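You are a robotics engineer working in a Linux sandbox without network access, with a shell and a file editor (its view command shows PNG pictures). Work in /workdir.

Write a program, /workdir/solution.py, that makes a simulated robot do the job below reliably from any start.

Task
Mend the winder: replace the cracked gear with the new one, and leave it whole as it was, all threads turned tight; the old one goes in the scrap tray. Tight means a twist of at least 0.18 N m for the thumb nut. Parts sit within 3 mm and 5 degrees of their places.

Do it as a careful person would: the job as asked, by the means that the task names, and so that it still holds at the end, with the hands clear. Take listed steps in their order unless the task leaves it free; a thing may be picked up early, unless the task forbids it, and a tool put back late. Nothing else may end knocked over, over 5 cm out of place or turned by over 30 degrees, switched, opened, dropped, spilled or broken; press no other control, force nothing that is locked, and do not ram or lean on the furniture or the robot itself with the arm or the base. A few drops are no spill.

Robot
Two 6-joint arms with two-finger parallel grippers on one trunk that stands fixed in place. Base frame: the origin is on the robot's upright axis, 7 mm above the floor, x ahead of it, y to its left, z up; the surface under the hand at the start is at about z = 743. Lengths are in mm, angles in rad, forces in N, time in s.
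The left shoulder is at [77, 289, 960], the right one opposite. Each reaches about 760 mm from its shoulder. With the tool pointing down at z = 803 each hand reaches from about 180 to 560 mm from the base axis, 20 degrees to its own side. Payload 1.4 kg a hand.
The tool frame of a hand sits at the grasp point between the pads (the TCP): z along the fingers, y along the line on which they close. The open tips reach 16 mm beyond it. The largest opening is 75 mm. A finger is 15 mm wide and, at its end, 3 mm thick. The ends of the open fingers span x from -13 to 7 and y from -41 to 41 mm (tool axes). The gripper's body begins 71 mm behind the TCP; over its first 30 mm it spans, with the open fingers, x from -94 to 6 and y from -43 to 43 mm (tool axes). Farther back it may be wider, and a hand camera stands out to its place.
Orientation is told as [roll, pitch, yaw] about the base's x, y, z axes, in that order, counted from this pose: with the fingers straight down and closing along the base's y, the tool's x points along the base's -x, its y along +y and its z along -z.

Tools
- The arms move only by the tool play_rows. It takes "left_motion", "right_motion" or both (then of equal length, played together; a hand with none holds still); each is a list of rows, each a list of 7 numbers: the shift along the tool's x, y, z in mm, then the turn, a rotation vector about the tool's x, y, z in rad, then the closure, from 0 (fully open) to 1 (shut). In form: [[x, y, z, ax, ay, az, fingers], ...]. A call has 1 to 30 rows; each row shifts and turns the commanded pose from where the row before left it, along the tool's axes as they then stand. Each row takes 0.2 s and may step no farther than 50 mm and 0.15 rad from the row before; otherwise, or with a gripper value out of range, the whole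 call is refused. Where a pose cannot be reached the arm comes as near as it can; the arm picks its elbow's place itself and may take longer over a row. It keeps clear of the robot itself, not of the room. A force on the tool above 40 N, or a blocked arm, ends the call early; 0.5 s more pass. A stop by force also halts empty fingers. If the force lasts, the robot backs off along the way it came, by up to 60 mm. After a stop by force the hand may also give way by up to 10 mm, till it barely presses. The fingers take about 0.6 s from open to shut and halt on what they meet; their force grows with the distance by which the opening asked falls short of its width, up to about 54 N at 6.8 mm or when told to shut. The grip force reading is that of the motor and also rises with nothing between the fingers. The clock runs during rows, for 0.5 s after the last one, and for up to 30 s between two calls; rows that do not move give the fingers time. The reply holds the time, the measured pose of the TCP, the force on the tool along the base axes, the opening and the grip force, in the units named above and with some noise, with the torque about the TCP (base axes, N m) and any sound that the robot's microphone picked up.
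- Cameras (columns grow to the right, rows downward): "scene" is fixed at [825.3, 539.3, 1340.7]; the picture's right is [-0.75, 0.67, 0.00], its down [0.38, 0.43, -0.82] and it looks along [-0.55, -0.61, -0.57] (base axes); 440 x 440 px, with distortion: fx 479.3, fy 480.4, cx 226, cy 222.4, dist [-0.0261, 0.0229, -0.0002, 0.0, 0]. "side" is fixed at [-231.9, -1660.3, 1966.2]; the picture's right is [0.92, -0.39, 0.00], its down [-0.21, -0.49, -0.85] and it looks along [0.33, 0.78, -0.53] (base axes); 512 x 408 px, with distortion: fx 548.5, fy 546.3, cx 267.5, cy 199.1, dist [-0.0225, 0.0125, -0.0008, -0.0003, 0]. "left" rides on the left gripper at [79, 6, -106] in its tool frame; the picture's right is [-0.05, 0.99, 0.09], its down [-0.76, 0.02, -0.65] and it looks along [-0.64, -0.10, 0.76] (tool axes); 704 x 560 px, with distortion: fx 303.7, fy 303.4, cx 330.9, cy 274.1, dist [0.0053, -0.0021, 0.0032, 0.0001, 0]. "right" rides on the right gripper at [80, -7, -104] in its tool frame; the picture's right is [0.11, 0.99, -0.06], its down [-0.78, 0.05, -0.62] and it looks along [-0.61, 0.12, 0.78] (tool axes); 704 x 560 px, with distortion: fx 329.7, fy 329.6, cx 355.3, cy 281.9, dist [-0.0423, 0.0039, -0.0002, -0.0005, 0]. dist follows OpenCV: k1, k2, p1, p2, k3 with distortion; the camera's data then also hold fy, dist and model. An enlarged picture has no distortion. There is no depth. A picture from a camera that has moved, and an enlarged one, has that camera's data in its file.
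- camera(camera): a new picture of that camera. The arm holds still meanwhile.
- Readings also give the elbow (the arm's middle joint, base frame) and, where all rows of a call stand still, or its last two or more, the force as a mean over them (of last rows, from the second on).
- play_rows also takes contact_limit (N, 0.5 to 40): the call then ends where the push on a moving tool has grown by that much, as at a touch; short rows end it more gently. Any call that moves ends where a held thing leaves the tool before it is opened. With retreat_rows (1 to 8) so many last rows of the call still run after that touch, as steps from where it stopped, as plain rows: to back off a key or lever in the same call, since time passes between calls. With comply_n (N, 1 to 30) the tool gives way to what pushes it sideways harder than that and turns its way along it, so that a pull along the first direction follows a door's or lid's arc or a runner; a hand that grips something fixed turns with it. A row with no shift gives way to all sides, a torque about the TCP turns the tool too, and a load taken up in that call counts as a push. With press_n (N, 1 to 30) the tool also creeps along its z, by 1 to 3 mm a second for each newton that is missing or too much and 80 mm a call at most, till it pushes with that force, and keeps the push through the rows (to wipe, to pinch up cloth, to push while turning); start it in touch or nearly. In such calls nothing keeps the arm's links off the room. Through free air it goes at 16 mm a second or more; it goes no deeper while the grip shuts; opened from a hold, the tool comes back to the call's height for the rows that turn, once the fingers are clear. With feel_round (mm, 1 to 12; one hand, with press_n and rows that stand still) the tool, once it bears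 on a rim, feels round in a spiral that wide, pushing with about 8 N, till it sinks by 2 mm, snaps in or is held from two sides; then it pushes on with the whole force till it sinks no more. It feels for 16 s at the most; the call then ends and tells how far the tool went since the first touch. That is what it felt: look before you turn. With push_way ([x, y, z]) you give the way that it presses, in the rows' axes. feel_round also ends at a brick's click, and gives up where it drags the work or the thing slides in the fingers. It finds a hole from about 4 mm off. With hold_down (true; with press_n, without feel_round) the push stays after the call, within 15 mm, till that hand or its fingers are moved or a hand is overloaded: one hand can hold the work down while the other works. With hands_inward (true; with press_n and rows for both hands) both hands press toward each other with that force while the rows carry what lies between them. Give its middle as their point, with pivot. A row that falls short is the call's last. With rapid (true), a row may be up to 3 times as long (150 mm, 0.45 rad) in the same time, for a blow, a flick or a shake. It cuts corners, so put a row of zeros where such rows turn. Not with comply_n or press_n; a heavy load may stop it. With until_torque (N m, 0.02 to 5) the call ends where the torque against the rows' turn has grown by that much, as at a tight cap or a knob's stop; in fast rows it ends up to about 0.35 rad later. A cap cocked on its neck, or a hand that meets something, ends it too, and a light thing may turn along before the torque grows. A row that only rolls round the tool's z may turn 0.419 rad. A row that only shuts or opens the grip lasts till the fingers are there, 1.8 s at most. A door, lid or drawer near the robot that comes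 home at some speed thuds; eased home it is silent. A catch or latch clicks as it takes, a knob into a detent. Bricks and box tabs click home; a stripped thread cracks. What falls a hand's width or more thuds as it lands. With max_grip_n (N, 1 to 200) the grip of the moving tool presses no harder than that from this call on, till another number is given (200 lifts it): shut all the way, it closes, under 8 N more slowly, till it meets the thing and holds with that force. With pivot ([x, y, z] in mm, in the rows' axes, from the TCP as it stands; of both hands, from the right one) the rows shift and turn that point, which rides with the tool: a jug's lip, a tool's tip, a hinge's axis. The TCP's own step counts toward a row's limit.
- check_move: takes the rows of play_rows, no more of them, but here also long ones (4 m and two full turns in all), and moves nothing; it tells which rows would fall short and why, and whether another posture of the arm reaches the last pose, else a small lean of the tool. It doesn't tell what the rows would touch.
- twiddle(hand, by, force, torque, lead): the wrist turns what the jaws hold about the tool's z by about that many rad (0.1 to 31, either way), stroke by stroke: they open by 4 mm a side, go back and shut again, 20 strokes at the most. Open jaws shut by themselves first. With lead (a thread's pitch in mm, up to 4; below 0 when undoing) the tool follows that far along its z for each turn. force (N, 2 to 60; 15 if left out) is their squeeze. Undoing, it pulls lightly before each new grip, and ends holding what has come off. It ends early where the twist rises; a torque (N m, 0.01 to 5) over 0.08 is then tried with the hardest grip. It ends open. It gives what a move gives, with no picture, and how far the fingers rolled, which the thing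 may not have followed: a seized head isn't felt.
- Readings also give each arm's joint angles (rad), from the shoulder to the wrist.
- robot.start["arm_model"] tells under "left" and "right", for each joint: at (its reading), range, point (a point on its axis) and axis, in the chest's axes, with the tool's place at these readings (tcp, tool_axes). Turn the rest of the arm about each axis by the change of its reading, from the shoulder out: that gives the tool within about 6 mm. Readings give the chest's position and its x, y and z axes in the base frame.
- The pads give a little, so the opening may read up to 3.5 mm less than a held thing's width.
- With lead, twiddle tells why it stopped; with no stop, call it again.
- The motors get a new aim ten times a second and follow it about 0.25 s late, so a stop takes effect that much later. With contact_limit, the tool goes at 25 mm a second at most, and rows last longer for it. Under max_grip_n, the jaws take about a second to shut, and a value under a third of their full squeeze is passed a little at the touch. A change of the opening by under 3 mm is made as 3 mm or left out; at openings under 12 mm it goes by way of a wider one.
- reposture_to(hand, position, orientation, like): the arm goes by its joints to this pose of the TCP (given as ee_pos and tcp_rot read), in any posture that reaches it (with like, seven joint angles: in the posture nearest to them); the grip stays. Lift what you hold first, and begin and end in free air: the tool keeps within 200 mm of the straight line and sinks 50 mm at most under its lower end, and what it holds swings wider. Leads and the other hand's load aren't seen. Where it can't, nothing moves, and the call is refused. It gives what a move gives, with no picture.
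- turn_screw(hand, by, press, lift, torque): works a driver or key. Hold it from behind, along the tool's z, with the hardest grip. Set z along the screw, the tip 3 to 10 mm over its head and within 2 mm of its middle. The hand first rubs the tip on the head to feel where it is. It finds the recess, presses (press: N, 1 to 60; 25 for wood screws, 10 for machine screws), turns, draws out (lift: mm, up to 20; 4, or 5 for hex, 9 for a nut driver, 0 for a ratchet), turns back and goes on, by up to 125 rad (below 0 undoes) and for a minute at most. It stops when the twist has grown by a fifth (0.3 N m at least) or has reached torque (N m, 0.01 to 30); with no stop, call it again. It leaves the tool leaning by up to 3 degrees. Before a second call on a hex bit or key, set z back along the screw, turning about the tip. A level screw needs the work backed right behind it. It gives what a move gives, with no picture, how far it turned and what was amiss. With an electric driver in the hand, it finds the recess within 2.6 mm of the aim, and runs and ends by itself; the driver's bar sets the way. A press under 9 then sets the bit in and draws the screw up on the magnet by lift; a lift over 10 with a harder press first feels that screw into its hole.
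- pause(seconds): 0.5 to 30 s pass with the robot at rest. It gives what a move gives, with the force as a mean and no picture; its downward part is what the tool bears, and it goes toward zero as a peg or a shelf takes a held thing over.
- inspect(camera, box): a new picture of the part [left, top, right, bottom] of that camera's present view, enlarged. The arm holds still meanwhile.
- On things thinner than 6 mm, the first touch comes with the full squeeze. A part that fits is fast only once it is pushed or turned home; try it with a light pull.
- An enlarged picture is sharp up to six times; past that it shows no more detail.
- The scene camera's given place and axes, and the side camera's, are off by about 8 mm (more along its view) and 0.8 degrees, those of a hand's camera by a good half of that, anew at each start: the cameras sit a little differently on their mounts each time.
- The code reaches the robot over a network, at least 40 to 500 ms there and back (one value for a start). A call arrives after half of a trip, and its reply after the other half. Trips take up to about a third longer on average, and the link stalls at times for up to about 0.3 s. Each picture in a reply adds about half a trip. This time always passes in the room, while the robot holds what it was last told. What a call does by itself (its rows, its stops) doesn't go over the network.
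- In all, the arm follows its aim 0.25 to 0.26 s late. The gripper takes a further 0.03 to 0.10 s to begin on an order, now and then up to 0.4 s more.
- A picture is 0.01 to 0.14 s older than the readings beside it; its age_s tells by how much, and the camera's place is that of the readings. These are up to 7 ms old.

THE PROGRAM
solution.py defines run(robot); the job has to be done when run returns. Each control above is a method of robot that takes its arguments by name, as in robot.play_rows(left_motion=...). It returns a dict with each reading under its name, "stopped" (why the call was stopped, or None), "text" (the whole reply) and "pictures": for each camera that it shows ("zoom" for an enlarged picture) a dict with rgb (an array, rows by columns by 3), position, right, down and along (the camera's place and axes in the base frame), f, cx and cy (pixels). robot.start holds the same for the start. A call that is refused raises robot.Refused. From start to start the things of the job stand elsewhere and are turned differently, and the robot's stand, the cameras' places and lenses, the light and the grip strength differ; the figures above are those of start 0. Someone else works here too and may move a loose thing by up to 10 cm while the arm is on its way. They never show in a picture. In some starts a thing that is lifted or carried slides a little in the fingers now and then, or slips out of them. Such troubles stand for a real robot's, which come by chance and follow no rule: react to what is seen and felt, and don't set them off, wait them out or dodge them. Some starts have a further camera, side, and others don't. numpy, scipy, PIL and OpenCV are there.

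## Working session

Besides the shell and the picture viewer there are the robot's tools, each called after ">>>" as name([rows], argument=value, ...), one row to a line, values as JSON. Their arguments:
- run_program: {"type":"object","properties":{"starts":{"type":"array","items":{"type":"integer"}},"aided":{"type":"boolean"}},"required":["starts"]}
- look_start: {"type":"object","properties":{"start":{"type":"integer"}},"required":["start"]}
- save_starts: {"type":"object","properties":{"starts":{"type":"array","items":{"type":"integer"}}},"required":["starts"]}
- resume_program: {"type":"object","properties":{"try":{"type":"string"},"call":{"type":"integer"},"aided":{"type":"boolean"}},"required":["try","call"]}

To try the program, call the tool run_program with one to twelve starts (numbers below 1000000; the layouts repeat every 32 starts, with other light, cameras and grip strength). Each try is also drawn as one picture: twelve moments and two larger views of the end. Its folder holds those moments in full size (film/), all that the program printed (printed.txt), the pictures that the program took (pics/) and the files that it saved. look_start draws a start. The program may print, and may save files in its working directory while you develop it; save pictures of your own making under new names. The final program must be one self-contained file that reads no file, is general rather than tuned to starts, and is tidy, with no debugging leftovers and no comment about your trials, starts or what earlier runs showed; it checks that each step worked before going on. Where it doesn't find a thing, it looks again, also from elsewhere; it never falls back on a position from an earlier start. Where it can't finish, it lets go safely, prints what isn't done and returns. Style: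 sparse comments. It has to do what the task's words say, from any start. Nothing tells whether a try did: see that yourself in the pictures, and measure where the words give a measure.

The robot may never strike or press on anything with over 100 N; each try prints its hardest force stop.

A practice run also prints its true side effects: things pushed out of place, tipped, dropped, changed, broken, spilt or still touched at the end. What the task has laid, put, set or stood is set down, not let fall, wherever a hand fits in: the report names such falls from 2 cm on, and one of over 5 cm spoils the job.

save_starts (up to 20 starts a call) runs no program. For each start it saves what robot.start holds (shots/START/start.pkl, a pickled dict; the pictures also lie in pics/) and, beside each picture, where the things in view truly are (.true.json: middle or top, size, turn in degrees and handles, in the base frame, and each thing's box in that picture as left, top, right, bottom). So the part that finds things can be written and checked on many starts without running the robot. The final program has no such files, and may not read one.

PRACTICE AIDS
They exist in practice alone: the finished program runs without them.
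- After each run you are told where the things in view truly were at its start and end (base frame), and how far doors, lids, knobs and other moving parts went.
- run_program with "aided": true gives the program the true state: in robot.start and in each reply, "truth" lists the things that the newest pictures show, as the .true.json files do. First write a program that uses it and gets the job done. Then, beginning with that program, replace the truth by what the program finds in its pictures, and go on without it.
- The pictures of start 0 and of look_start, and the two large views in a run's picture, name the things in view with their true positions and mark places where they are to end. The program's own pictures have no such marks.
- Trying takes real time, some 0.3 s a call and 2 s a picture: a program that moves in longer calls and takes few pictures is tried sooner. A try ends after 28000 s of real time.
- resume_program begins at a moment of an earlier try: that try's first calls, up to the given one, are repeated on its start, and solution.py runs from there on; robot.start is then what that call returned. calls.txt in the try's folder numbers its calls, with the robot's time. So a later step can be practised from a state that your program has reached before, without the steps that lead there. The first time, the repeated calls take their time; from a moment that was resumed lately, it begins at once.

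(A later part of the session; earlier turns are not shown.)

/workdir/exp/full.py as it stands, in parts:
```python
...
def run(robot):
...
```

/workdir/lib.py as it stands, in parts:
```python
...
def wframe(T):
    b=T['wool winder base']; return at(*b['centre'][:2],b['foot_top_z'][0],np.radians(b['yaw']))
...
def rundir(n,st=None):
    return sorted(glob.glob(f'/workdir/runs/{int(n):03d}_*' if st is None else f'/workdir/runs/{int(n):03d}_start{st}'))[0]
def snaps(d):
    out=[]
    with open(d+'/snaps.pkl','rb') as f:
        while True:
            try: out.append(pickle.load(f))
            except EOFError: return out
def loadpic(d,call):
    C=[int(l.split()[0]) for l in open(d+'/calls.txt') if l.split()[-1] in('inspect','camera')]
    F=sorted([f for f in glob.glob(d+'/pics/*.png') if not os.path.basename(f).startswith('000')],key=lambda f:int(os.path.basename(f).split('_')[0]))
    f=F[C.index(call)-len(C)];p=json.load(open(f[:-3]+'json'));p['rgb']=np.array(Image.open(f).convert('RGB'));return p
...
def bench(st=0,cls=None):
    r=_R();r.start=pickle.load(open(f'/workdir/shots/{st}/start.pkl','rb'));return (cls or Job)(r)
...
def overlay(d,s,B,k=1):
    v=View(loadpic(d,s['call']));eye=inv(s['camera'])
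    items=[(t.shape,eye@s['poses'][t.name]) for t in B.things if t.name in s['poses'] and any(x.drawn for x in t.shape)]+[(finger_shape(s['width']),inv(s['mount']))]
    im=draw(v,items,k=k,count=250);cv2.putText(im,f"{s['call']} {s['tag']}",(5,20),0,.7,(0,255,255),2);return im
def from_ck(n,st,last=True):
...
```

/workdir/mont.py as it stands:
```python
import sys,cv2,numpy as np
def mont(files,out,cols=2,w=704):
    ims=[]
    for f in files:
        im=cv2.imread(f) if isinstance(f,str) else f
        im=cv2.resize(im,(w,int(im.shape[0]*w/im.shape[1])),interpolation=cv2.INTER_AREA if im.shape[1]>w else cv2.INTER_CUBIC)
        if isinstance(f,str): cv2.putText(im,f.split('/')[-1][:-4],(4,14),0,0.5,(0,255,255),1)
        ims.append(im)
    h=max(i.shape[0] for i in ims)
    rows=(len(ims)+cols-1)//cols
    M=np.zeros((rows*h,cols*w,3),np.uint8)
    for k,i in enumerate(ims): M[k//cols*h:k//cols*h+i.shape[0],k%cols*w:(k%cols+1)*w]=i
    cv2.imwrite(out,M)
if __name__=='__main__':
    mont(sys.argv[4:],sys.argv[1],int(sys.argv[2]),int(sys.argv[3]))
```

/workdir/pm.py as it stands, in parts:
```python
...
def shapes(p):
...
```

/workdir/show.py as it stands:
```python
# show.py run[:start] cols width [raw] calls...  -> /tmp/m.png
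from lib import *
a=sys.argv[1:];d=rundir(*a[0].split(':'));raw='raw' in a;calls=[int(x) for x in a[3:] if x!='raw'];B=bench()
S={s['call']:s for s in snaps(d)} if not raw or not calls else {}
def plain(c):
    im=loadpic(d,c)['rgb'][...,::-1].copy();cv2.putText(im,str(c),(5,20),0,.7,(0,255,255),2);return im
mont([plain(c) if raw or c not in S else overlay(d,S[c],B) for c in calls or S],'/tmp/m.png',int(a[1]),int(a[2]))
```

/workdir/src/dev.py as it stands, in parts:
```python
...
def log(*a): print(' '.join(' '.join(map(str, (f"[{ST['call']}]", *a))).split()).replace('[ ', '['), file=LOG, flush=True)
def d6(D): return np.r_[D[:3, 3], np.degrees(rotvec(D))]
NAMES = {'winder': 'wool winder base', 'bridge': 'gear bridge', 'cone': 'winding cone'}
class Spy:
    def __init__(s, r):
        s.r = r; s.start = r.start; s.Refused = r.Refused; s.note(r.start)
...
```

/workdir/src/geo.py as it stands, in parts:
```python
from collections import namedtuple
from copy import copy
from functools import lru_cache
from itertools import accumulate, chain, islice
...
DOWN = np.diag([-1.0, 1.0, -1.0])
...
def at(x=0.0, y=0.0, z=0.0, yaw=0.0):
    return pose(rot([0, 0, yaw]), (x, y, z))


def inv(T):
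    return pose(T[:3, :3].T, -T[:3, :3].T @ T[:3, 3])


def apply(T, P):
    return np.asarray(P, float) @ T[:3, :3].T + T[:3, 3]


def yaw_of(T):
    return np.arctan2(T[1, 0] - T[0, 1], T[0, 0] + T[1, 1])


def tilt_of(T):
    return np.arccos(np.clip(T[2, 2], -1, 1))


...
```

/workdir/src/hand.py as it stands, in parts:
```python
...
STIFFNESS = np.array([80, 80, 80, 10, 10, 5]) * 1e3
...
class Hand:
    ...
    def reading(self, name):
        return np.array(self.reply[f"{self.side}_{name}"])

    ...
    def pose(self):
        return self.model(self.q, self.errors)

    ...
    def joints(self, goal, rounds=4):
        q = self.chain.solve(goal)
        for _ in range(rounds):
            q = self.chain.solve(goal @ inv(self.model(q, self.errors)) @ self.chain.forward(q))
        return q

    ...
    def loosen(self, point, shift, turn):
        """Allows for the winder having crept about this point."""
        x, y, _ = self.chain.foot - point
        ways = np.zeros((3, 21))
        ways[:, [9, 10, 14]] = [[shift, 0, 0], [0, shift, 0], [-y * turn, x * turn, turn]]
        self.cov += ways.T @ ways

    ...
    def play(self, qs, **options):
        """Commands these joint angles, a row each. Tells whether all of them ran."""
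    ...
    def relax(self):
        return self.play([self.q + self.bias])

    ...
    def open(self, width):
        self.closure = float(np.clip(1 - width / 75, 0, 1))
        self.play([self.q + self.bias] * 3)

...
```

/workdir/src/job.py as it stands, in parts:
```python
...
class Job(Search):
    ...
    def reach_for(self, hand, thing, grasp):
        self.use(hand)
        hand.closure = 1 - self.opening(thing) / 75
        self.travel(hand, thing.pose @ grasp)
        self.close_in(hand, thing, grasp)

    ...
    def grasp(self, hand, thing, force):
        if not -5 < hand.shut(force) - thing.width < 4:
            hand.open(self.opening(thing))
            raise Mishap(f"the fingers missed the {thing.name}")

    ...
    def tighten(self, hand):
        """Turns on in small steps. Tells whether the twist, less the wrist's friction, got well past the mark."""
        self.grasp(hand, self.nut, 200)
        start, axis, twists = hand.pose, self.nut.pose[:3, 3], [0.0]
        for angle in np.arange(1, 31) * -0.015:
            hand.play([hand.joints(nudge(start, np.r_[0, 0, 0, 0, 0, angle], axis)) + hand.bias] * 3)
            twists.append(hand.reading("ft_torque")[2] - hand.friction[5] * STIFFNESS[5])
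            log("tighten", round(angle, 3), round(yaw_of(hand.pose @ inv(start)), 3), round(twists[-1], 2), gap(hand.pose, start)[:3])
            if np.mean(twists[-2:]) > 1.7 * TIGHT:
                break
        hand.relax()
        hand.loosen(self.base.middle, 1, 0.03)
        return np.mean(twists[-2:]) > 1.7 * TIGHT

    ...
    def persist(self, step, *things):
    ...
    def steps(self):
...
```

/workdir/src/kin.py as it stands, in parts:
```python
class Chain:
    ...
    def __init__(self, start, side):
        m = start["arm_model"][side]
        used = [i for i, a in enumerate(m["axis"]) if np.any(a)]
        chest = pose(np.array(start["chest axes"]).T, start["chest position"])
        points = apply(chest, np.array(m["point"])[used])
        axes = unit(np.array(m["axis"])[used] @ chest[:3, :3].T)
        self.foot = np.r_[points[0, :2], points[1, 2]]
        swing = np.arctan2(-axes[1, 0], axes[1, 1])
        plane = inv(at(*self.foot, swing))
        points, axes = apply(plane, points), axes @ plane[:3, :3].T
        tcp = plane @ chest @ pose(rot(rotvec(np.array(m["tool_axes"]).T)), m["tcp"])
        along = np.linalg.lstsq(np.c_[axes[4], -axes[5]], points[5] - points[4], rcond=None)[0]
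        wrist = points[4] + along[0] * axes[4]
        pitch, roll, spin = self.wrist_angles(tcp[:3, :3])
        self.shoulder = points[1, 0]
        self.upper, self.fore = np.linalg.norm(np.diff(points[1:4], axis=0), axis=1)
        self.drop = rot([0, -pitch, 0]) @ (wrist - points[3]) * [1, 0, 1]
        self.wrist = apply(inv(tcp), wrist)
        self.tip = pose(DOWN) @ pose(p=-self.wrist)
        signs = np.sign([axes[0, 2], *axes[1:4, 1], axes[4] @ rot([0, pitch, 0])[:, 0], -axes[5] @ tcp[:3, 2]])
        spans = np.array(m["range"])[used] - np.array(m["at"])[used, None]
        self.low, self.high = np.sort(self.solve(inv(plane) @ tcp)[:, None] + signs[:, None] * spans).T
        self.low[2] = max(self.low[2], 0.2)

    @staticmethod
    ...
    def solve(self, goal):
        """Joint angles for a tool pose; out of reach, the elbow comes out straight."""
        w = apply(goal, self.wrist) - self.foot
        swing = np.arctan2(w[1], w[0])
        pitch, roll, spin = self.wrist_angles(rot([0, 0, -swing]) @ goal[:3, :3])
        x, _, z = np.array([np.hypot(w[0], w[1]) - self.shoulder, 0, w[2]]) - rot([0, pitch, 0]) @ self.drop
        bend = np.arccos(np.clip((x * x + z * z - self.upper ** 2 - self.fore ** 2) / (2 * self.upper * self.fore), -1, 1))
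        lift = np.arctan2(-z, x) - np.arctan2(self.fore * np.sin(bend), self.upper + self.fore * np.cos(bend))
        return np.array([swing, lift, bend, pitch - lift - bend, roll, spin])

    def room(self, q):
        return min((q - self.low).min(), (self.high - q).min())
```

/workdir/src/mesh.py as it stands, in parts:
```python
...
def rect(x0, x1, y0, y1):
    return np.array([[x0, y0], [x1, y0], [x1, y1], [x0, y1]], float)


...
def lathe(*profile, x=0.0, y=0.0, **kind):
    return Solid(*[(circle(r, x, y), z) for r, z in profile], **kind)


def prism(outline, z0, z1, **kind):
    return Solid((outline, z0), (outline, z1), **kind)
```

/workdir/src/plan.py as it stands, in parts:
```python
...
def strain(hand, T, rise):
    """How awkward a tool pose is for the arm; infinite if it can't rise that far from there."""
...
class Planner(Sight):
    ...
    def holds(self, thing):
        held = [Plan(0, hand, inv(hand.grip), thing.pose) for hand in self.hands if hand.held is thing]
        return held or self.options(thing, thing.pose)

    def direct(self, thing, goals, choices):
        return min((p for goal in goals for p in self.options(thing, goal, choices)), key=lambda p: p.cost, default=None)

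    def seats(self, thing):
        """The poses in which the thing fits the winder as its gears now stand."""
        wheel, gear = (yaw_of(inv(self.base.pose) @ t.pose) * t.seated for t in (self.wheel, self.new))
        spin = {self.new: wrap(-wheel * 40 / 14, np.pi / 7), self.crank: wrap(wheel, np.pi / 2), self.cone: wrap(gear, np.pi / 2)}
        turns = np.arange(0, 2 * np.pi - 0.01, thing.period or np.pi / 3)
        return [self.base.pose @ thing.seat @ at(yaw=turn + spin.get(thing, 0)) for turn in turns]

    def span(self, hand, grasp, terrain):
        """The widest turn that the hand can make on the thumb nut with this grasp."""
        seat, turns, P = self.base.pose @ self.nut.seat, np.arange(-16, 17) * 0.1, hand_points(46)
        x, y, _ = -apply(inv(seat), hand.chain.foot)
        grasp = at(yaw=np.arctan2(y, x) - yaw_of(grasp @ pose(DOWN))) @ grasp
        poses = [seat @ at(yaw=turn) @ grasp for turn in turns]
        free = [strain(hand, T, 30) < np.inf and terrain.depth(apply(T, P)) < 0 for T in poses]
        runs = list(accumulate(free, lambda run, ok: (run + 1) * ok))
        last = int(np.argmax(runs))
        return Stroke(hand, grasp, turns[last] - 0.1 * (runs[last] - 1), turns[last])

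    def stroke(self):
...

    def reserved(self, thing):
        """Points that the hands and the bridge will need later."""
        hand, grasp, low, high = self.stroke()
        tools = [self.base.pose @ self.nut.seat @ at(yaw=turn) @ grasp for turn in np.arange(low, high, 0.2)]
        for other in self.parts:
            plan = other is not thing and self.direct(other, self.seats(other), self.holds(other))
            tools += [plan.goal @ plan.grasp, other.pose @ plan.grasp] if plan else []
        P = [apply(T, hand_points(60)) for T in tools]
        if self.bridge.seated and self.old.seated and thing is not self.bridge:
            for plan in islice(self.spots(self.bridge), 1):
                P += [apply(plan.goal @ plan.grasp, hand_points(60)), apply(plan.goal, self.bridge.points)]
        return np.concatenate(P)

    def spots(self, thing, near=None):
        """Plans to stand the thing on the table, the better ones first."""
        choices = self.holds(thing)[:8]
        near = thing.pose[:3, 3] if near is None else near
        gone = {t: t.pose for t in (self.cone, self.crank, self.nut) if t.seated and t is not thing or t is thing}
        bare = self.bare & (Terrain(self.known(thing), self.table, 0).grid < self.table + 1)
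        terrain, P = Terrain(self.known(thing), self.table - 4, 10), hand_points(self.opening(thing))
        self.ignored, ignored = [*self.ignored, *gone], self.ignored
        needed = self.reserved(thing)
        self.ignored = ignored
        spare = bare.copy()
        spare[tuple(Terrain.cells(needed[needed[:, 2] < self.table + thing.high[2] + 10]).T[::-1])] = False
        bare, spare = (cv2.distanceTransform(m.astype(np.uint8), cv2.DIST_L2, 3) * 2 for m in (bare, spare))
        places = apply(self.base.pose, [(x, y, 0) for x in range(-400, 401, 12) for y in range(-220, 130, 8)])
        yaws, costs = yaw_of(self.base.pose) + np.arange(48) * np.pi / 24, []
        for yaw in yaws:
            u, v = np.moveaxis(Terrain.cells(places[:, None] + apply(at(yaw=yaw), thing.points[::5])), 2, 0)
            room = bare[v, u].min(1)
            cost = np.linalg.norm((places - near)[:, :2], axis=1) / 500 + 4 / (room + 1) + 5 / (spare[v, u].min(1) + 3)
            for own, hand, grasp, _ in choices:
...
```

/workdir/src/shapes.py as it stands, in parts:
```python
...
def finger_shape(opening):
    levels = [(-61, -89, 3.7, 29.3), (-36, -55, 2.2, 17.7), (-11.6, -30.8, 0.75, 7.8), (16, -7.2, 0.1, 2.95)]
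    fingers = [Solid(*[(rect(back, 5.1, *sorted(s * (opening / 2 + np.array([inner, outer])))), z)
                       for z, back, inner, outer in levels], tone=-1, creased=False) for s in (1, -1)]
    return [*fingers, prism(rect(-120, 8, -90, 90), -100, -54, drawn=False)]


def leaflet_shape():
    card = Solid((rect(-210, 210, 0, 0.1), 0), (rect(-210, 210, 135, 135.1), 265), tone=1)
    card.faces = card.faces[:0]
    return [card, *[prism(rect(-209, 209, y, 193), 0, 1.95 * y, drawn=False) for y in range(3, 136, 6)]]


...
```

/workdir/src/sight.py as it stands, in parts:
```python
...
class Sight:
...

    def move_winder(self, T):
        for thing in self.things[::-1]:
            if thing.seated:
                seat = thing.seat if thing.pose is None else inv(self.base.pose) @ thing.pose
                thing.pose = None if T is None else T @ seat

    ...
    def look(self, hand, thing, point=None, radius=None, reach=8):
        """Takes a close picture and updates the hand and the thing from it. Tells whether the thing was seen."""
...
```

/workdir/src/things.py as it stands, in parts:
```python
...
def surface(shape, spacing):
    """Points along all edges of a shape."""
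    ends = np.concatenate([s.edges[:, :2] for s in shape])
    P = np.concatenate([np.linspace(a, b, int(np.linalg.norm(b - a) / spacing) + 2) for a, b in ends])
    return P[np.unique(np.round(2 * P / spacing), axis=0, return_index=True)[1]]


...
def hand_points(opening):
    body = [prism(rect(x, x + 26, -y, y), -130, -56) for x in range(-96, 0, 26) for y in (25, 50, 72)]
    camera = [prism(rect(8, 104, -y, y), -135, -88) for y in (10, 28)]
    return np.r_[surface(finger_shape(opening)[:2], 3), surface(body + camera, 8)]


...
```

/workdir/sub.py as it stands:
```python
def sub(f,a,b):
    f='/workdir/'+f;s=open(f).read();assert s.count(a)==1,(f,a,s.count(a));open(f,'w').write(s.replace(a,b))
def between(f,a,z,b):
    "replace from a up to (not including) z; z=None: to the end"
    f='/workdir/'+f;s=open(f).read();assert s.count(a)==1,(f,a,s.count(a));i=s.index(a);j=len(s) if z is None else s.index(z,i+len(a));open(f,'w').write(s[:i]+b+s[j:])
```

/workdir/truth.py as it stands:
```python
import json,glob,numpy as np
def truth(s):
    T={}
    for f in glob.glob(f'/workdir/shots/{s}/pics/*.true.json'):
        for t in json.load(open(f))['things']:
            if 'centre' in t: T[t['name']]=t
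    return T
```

```bash
cd /workdir
cat > /tmp/t.py <<'E'
from lib import *
for s in snaps(rundir(19,5)):
    if s['call'] in (186,188,201): print(s['call'],s['q'])
B=from_ck(19,5,188);h=B.hands[0];st=B.stroke();print(h.chain.low,h.chain.high,st.low,st.high,tilt_of(st.grasp@pose(DOWN)))
for z in (0,12,26,40): print(h.joints(at(z=z)@B.nut.pose@at(yaw=st.high)@st.grasp))
last=None
for s in snaps(rundir(19,13)):
    t=s['truth'].get('leaflet')
    if t and t['centre']!=last: last=t['centre'];print(s['call'],s['tag'],t['call'],last,t['yaw'])
for st in (1,2,4,5,6,8,9,10,11,12,13,15):
    s=[s for s in snaps(rundir(19,st)) if s['tag']=='cone'][0];T=s['truth'];t=T['leaflet']
    Q=inv(wframe(T))@at(*t['centre'][:2],0,np.radians(t['yaw']))@at(y=-97);P=inv(s['poses']['winder'])@s['poses'].get('leaflet',at())
    print(st,Q[:2,3],P[:2,3]-Q[:2,3],round(np.degrees(yaw_of(P)-yaw_of(Q)),1))
E
./py /tmp/t.py; grep -B3 "square" runs/019_start11/log.txt | cut -c1-150; ./py show.py 19:11 3 500 raw 26 27 28
```

```text
186 [-0.5  -0.39  0.35 -0.05 -0.14 -1.5 ]
188 [-0.49 -0.39  0.35 -0.05 -0.15 -1.5 ]
201 [-0.48 -0.63  0.72 -0.38  0.04 -0.06]
[-3.02 -3.11  0.2  -2.87 -1.54 -2.06] [2.58 0.49 2.81 0.21 1.54 2.06] -1.4000000000000001 1.4000000000000001 0.3000000000000001
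[-0.51 -0.44  0.45 -0.12  0.36  1.4 ]
[-0.51 -0.43  0.39 -0.07  0.36  1.4 ]
[-0.51 -0.42  0.31 -0.    0.36  1.4 ]
[-0.51 -0.38  0.17  0.1   0.36  1.4 ]
8 winder 8 [582.0, -19.0, 877.0] -58.0
182 bridge 182 [583.0, -24.0, 877.0] -57.0
1 [-53.61 108.53] [-2.15  5.77] -0.7
2 [ 44.63 128.04] [0.75 4.11] 0.8
4 [ 66.19 119.39] [2.44 9.87] 2.4
5 [ -8.49 117.68] [-2.62  2.97] -0.4
6 [ 58.82 106.68] [ 2.17 17.08] 4.2
8 [ 38.78 136.76] [1.02 3.25] -1.3
9 [ 66.56 125.06] [4.82 5.52] -0.7
10 [ 32.24 122.97] [0.64 3.51] -0.8
11 [ 64.97 148.06] [1.33 2.46] 0.5
12 [ 29.59 152.46] [-1.15  5.77] 0.5
13 [ -8.52 124.68] [-0.52  4.59] 0.2
15 [ -8.64 139.94] [-0.9  5.3] 0.8
[20] LOOK left winder True W 0.73 [1.1 -2.1 -0.5 -0.2 0.1 -0. ] M 0.17 [27.4 8.5 0.1 0. 0. -1.1] [0. 0. 0.] y0.0 t0.0 TRUE [442 30 748] y-88 t0
[23] recognise scrap tray 0.83 111.26431 [529.55 289.95 746.27]
[27] recognise new gear 0.49 115.154274 [540.83 -232.96 750.11]
[28] square [0. 0. 0. 0. 0. 0. 0.]Traceback (most recent call last):
  File "/workdir/show.py", line 7, in <module>
    mont([plain(c) if raw or c not in S else overlay(d,S[c],B) for c in calls or S],'/tmp/m.png',int(a[1]),int(a[2]))
          ~~~~~^^^
  File "/workdir/show.py", line 6, in plain
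    im=loadpic(d,c)['rgb'][...,::-1].copy();cv2.putText(im,str(c),(5,20),0,.7,(0,255,255),2);return im
       ~~~~~~~^^^^^
  File "/workdir/lib.py", line 33, in loadpic
    f=F[C.index(call)-len(C)];p=json.load(open(f[:-3]+'json'));p['rgb']=np.array(Image.open(f).convert('RGB'));return p
        ~~~~~~~^^^^^^
ValueError: 26 is not in list
```

View /tmp/m.png

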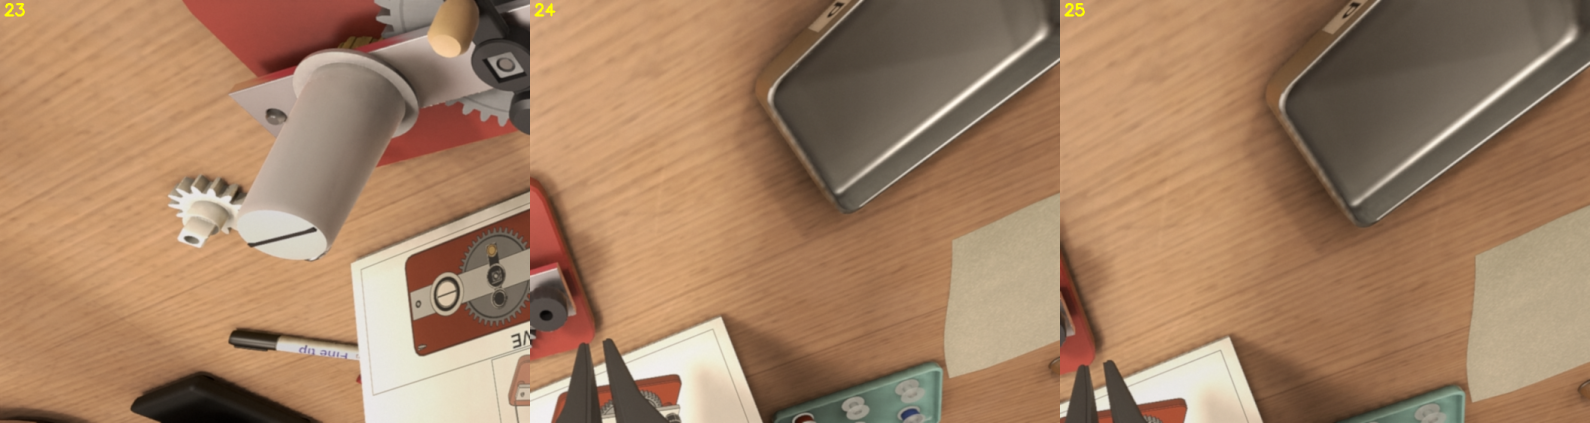

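```bash
cd /workdir && cat > show.py <<'E'
# show.py run[:start] cols width [raw] calls...  -> /tmp/m.png
from lib import *
a=sys.argv[1:];d=rundir(*a[0].split(':'));raw='raw' in a;calls=[int(x) for x in a[3:] if x!='raw'];B=bench()
C=[int(l.split()[0]) for l in open(d+'/calls.txt') if l.split()[-1] in('inspect','camera')]
S={s['call']:s for s in snaps(d)} if not raw or not calls else {}
def plain(c):
    im=loadpic(d,c)['rgb'][...,::-1].copy();cv2.putText(im,str(c),(5,20),0,.7,(0,255,255),2);return im
mont([plain(c) if raw or c not in S else overlay(d,S[c],B) for c in calls or S if c in C],'/tmp/m.png',int(a[1]),int(a[2]))
E
cat > /tmp/t.py <<'E'
from lib import *
print(sorted({s['truth']['leaflet']['call'] for s in snaps(rundir(19,13)) if s['call']<190}))
for st in (4,12):
    d=rundir(19,st);c=[s['call'] for s in snaps(d) if s['tag']=='cone'][0]
    B=from_ck(19,st,c);B.ignored=[B.cone,B.crank,B.nut];print(st,len(B.holds(B.new)),[ (p.hand.side,round(p.cost,2)) for p in [B.direct(B.new,B.seats(B.new),B.holds(B.new))] if p])
    B=from_ck(19,st);print(len(B.holds(B.new)))
    for t in B.parts: B.ignored=[t];print(t.name,len(B.holds(B.new)),end='; ')
E
./py /tmp/t.py; echo; sed -n '/\[17[0-9]\]/p;/\[18[0-2]\]/p' runs/019_start13/log.txt | cut -c1-170
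```

```text
[8, 9, 11, 20, 26, 45, 47, 49, 52, 62, 64, 67, 80, 82, 84, 89, 91, 96, 98, 103, 105, 110, 112, 117, 119, 124, 126, 131, 133, 138, 140, 145, 147, 154, 156, 163, 165, 170, 182, 184, 187]
4 4 []
0
cracked gear 0; new gear 0; bridge 0; thumb nut 0; crank 0; cone 4; 12 13 []
0
cracked gear 0; new gear 0; bridge 0; thumb nut 0; crank 0; cone 14; 
[170] LOOK left thumb nut True W 0.77 [1.2 -2.4 0.7 0.1 -0.5 0. ] M 0.66 [-2.8 0.2 1.4 -1.2 0.6 -0.1] [-102.4 -3.1 66.7] y-0.2 t1.3 TRUE [-103 -2 64] y22 t2
[172] LOOK left thumb nut True M 0.60 [-0.5 -0.2 0.6 -0.1 0.4 -0.7] [-302.1 85.8 60. ] y-8.0 t0.9 TRUE [-299 88 57] y15 t2
[173] set down [4.15 -0.62 2.37 0.02 0.23 0.19]
[174] LOOK left thumb nut True M 0.54 [0.2 0.2 -0.3 0.2 -0. 0.5] [-302.5 87.9 2.1] y-6.8 t0.2 TRUE [-300 91 0] y16 t2
[178] LOOK left thumb nut True M 0.56 [1.8 1. -1. 0. -0. 1.5] [-303. 89.8 1.1] y-5.3 t0.0 TRUE [-300 91 0] y16 t0
[178] CHECKPOINT take off the thumb nut 516 440.4
[182] LOOK right bridge True W 0.73 [0.5 -1.2 0.1 -0. 0. 0. ] M 0.82 [-0.2 0.1 -0.5 0.1 -0.1 -0.1] [0. 0. 33.] y0.0 t0.0 TRUE [0 0 33] y0 t0
[182] reach miss [0.81 -1.04 30.68 0.06 -0.02 -0.2 ]
```

```bash
cd /workdir && cat > /tmp/ed.py <<'E'
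from sub import *
sub('src/kin.py','''        self.low[2] = max(self.low[2], 0.2)\n''','')
sub('src/kin.py','out of reach, the elbow comes out straight.','out of reach, the elbow comes out nearly straight.')
sub('src/kin.py','(2 * self.upper * self.fore), -1, 1))','(2 * self.upper * self.fore), -1, 0.965))')
sub('src/kin.py','return min((q - self.low).min(), (self.high - q).min())','return min((q - self.low).min(), (self.high - q).min(), q[2] - 0.34)')
sub('src/things.py','''    return np.r_[surface(finger_shape(opening)[:2], 3), surface(body + camera, 8)]''',
'''    wrist = [lathe((r, -135), x=-44) for r in (60, 105)]
    return np.r_[surface(finger_shape(opening)[:2], 3), surface(body + camera + wrist, 8)]''')
sub('src/shapes.py','prism(rect(-209, 209, y, 193), 0, 1.95 * y, drawn=False)','prism(rect(-215, 215, y - 6, 193), 0, 1.95 * y, drawn=False)')
sub('src/geo.py','from copy import copy\n','from contextlib import contextmanager\nfrom copy import copy\n')
sub('src/sight.py','''    def move_winder(''','''    @contextmanager
    def without(self, *things):
        before, self.ignored = self.ignored, [*self.ignored, *things]
        try:
            yield
        finally:
            self.ignored = before

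    def move_winder(''')
sub('src/plan.py','free = [strain(hand, T, 30)','free = [strain(hand, T, 38)')
between('src/plan.py','    def reserved(','    def spots(','''    def reserved(self, thing):
        """Points that the hands and the bridge will need once this thing is out of the way."""
        with self.without(thing, *[t for t in self.parts if t.seated]):
            hand, grasp, low, high = self.stroke()
            tools = [self.base.pose @ self.nut.seat @ at(yaw=turn) @ grasp for turn in np.arange(low, high, 0.2)]
            for other in self.parts:
                holds = self.holds(other) if other is not thing else []
                plan = self.direct(other, self.seats(other), holds)
                tools += [plan.goal @ plan.grasp, other.pose @ plan.grasp] if plan else [p.goal @ p.grasp for p in holds[:1]]
        P = [apply(T, hand_points(60)) for T in tools]
        if self.bridge.seated and self.old.seated and thing is not self.bridge:
            with self.without(thing, *[t for t in self.parts if t.seated]):
                for plan in islice(self.spots(self.bridge), 1):
                    P += [apply(plan.goal @ plan.grasp, hand_points(60)), apply(plan.goal, self.bridge.points)]
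        return np.concatenate(P)

''')
sub('src/plan.py','''        gone = {t: t.pose for t in (self.cone, self.crank, self.nut) if t.seated and t is not thing or t is thing}\n''','')
sub('src/plan.py','''        self.ignored, ignored = [*self.ignored, *gone], self.ignored
        needed = self.reserved(thing)
        self.ignored = ignored
        spare = bare.copy()
''','''        needed, spare = self.reserved(thing), bare.copy()
''')
sub('src/job.py','hand.friction[5] * STIFFNESS[5])','FRICTION[5] * STIFFNESS[5] / 1000)')
E
./py /tmp/ed.py; grep -n "leaflet" src/search.py | cut -c1-140
cat > exp/e15.py <<'E'
import traceback
def run(robot):
    job = Job(Spy(robot)); nut = job.nut
    try:
        for name, *step in job.steps()[:3]: job.persist(*step)
        hand, grasp, low, high = job.stroke(); job.reach_for(hand, nut, grasp)
        def ramp(tag, to, step, grip=200):
            if grip: job.grasp(hand, nut, grip)
            q0 = hand.q.copy(); out = []
            for a in np.arange(1, int(abs(to) / step) + 1) * step * np.sign(to):
                hand.play([q0 + hand.bias + [0, 0, 0, 0, 0, a]] * 3)
                out.append(((hand.q - q0)[5] * 1e3, (a - hand.q[5] + q0[5]) * 1e3, hand.reading('ft_torque')[2] * 100))
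            log('RAMP', tag, ' '.join('%d:%d/%d' % tuple(np.mean(out[k:k + 4], 0)) for k in range(0, len(out), 4)))
            hand.relax(); hand.open(46); hand.loosen(job.base.middle, 1, 0.03); job.look(hand, nut)
        ramp('air', 0.2, 0.015, 0); ramp('air', -0.2, 0.015, 0)
        ramp('loosen', 1.6, 0.025); ramp('back', -1.65, 0.025); ramp('more', -0.5, 0.02)
    except Exception: log('FAILED', traceback.format_exc()[-600:])
E
./build.sh exp/e15.py
```

```text
133:        """Adds a whole picture to what is known of the table and of the leaflet that stands on it."""
135:        view.blank(self.hiders(hand, self.leaflet))
138:        for T in self.scan(hand, view, self.leaflet.shape[:1], starts, 65, keep=3):
139:            self.sheets.append(self.match(hand, view, self.leaflet, [T], 12, 0.5))
143:            self.leaflet.pose = at(*T[:2, 3], self.table, yaw_of(T))
1664 solution.py
```

```bash
cd /workdir; wc -l src/*.py; cat exp/e15.py
```

```text
   80 src/dev.py
   80 src/geo.py
  194 src/hand.py
  292 src/job.py
   59 src/kin.py
   77 src/mesh.py
  176 src/plan.py
  197 src/search.py
   75 src/shapes.py
  161 src/sight.py
   59 src/things.py
  197 src/view.py
 1647 total
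import traceback
def run(robot):
    job = Job(Spy(robot)); nut = job.nut
    try:
        for name, *step in job.steps()[:3]: job.persist(*step)
        hand, grasp, low, high = job.stroke(); job.reach_for(hand, nut, grasp)
        def ramp(tag, to, step, grip=200):
            if grip: job.grasp(hand, nut, grip)
            q0 = hand.q.copy(); out = []
            for a in np.arange(1, int(abs(to) / step) + 1) * step * np.sign(to):
                hand.play([q0 + hand.bias + [0, 0, 0, 0, 0, a]] * 3)
                out.append(((hand.q - q0)[5] * 1e3, (a - hand.q[5] + q0[5]) * 1e3, hand.reading('ft_torque')[2] * 100))
            log('RAMP', tag, ' '.join('%d:%d/%d' % tuple(np.mean(out[k:k + 4], 0)) for k in range(0, len(out), 4)))
            hand.relax(); hand.open(46); hand.loosen(job.base.middle, 1, 0.03); job.look(hand, nut)
        ramp('air', 0.2, 0.015, 0); ramp('air', -0.2, 0.015, 0)
        ramp('loosen', 1.6, 0.025); ramp('back', -1.65, 0.025); ramp('more', -0.5, 0.02)
    except Exception: log('FAILED', traceback.format_exc()[-600:])
```

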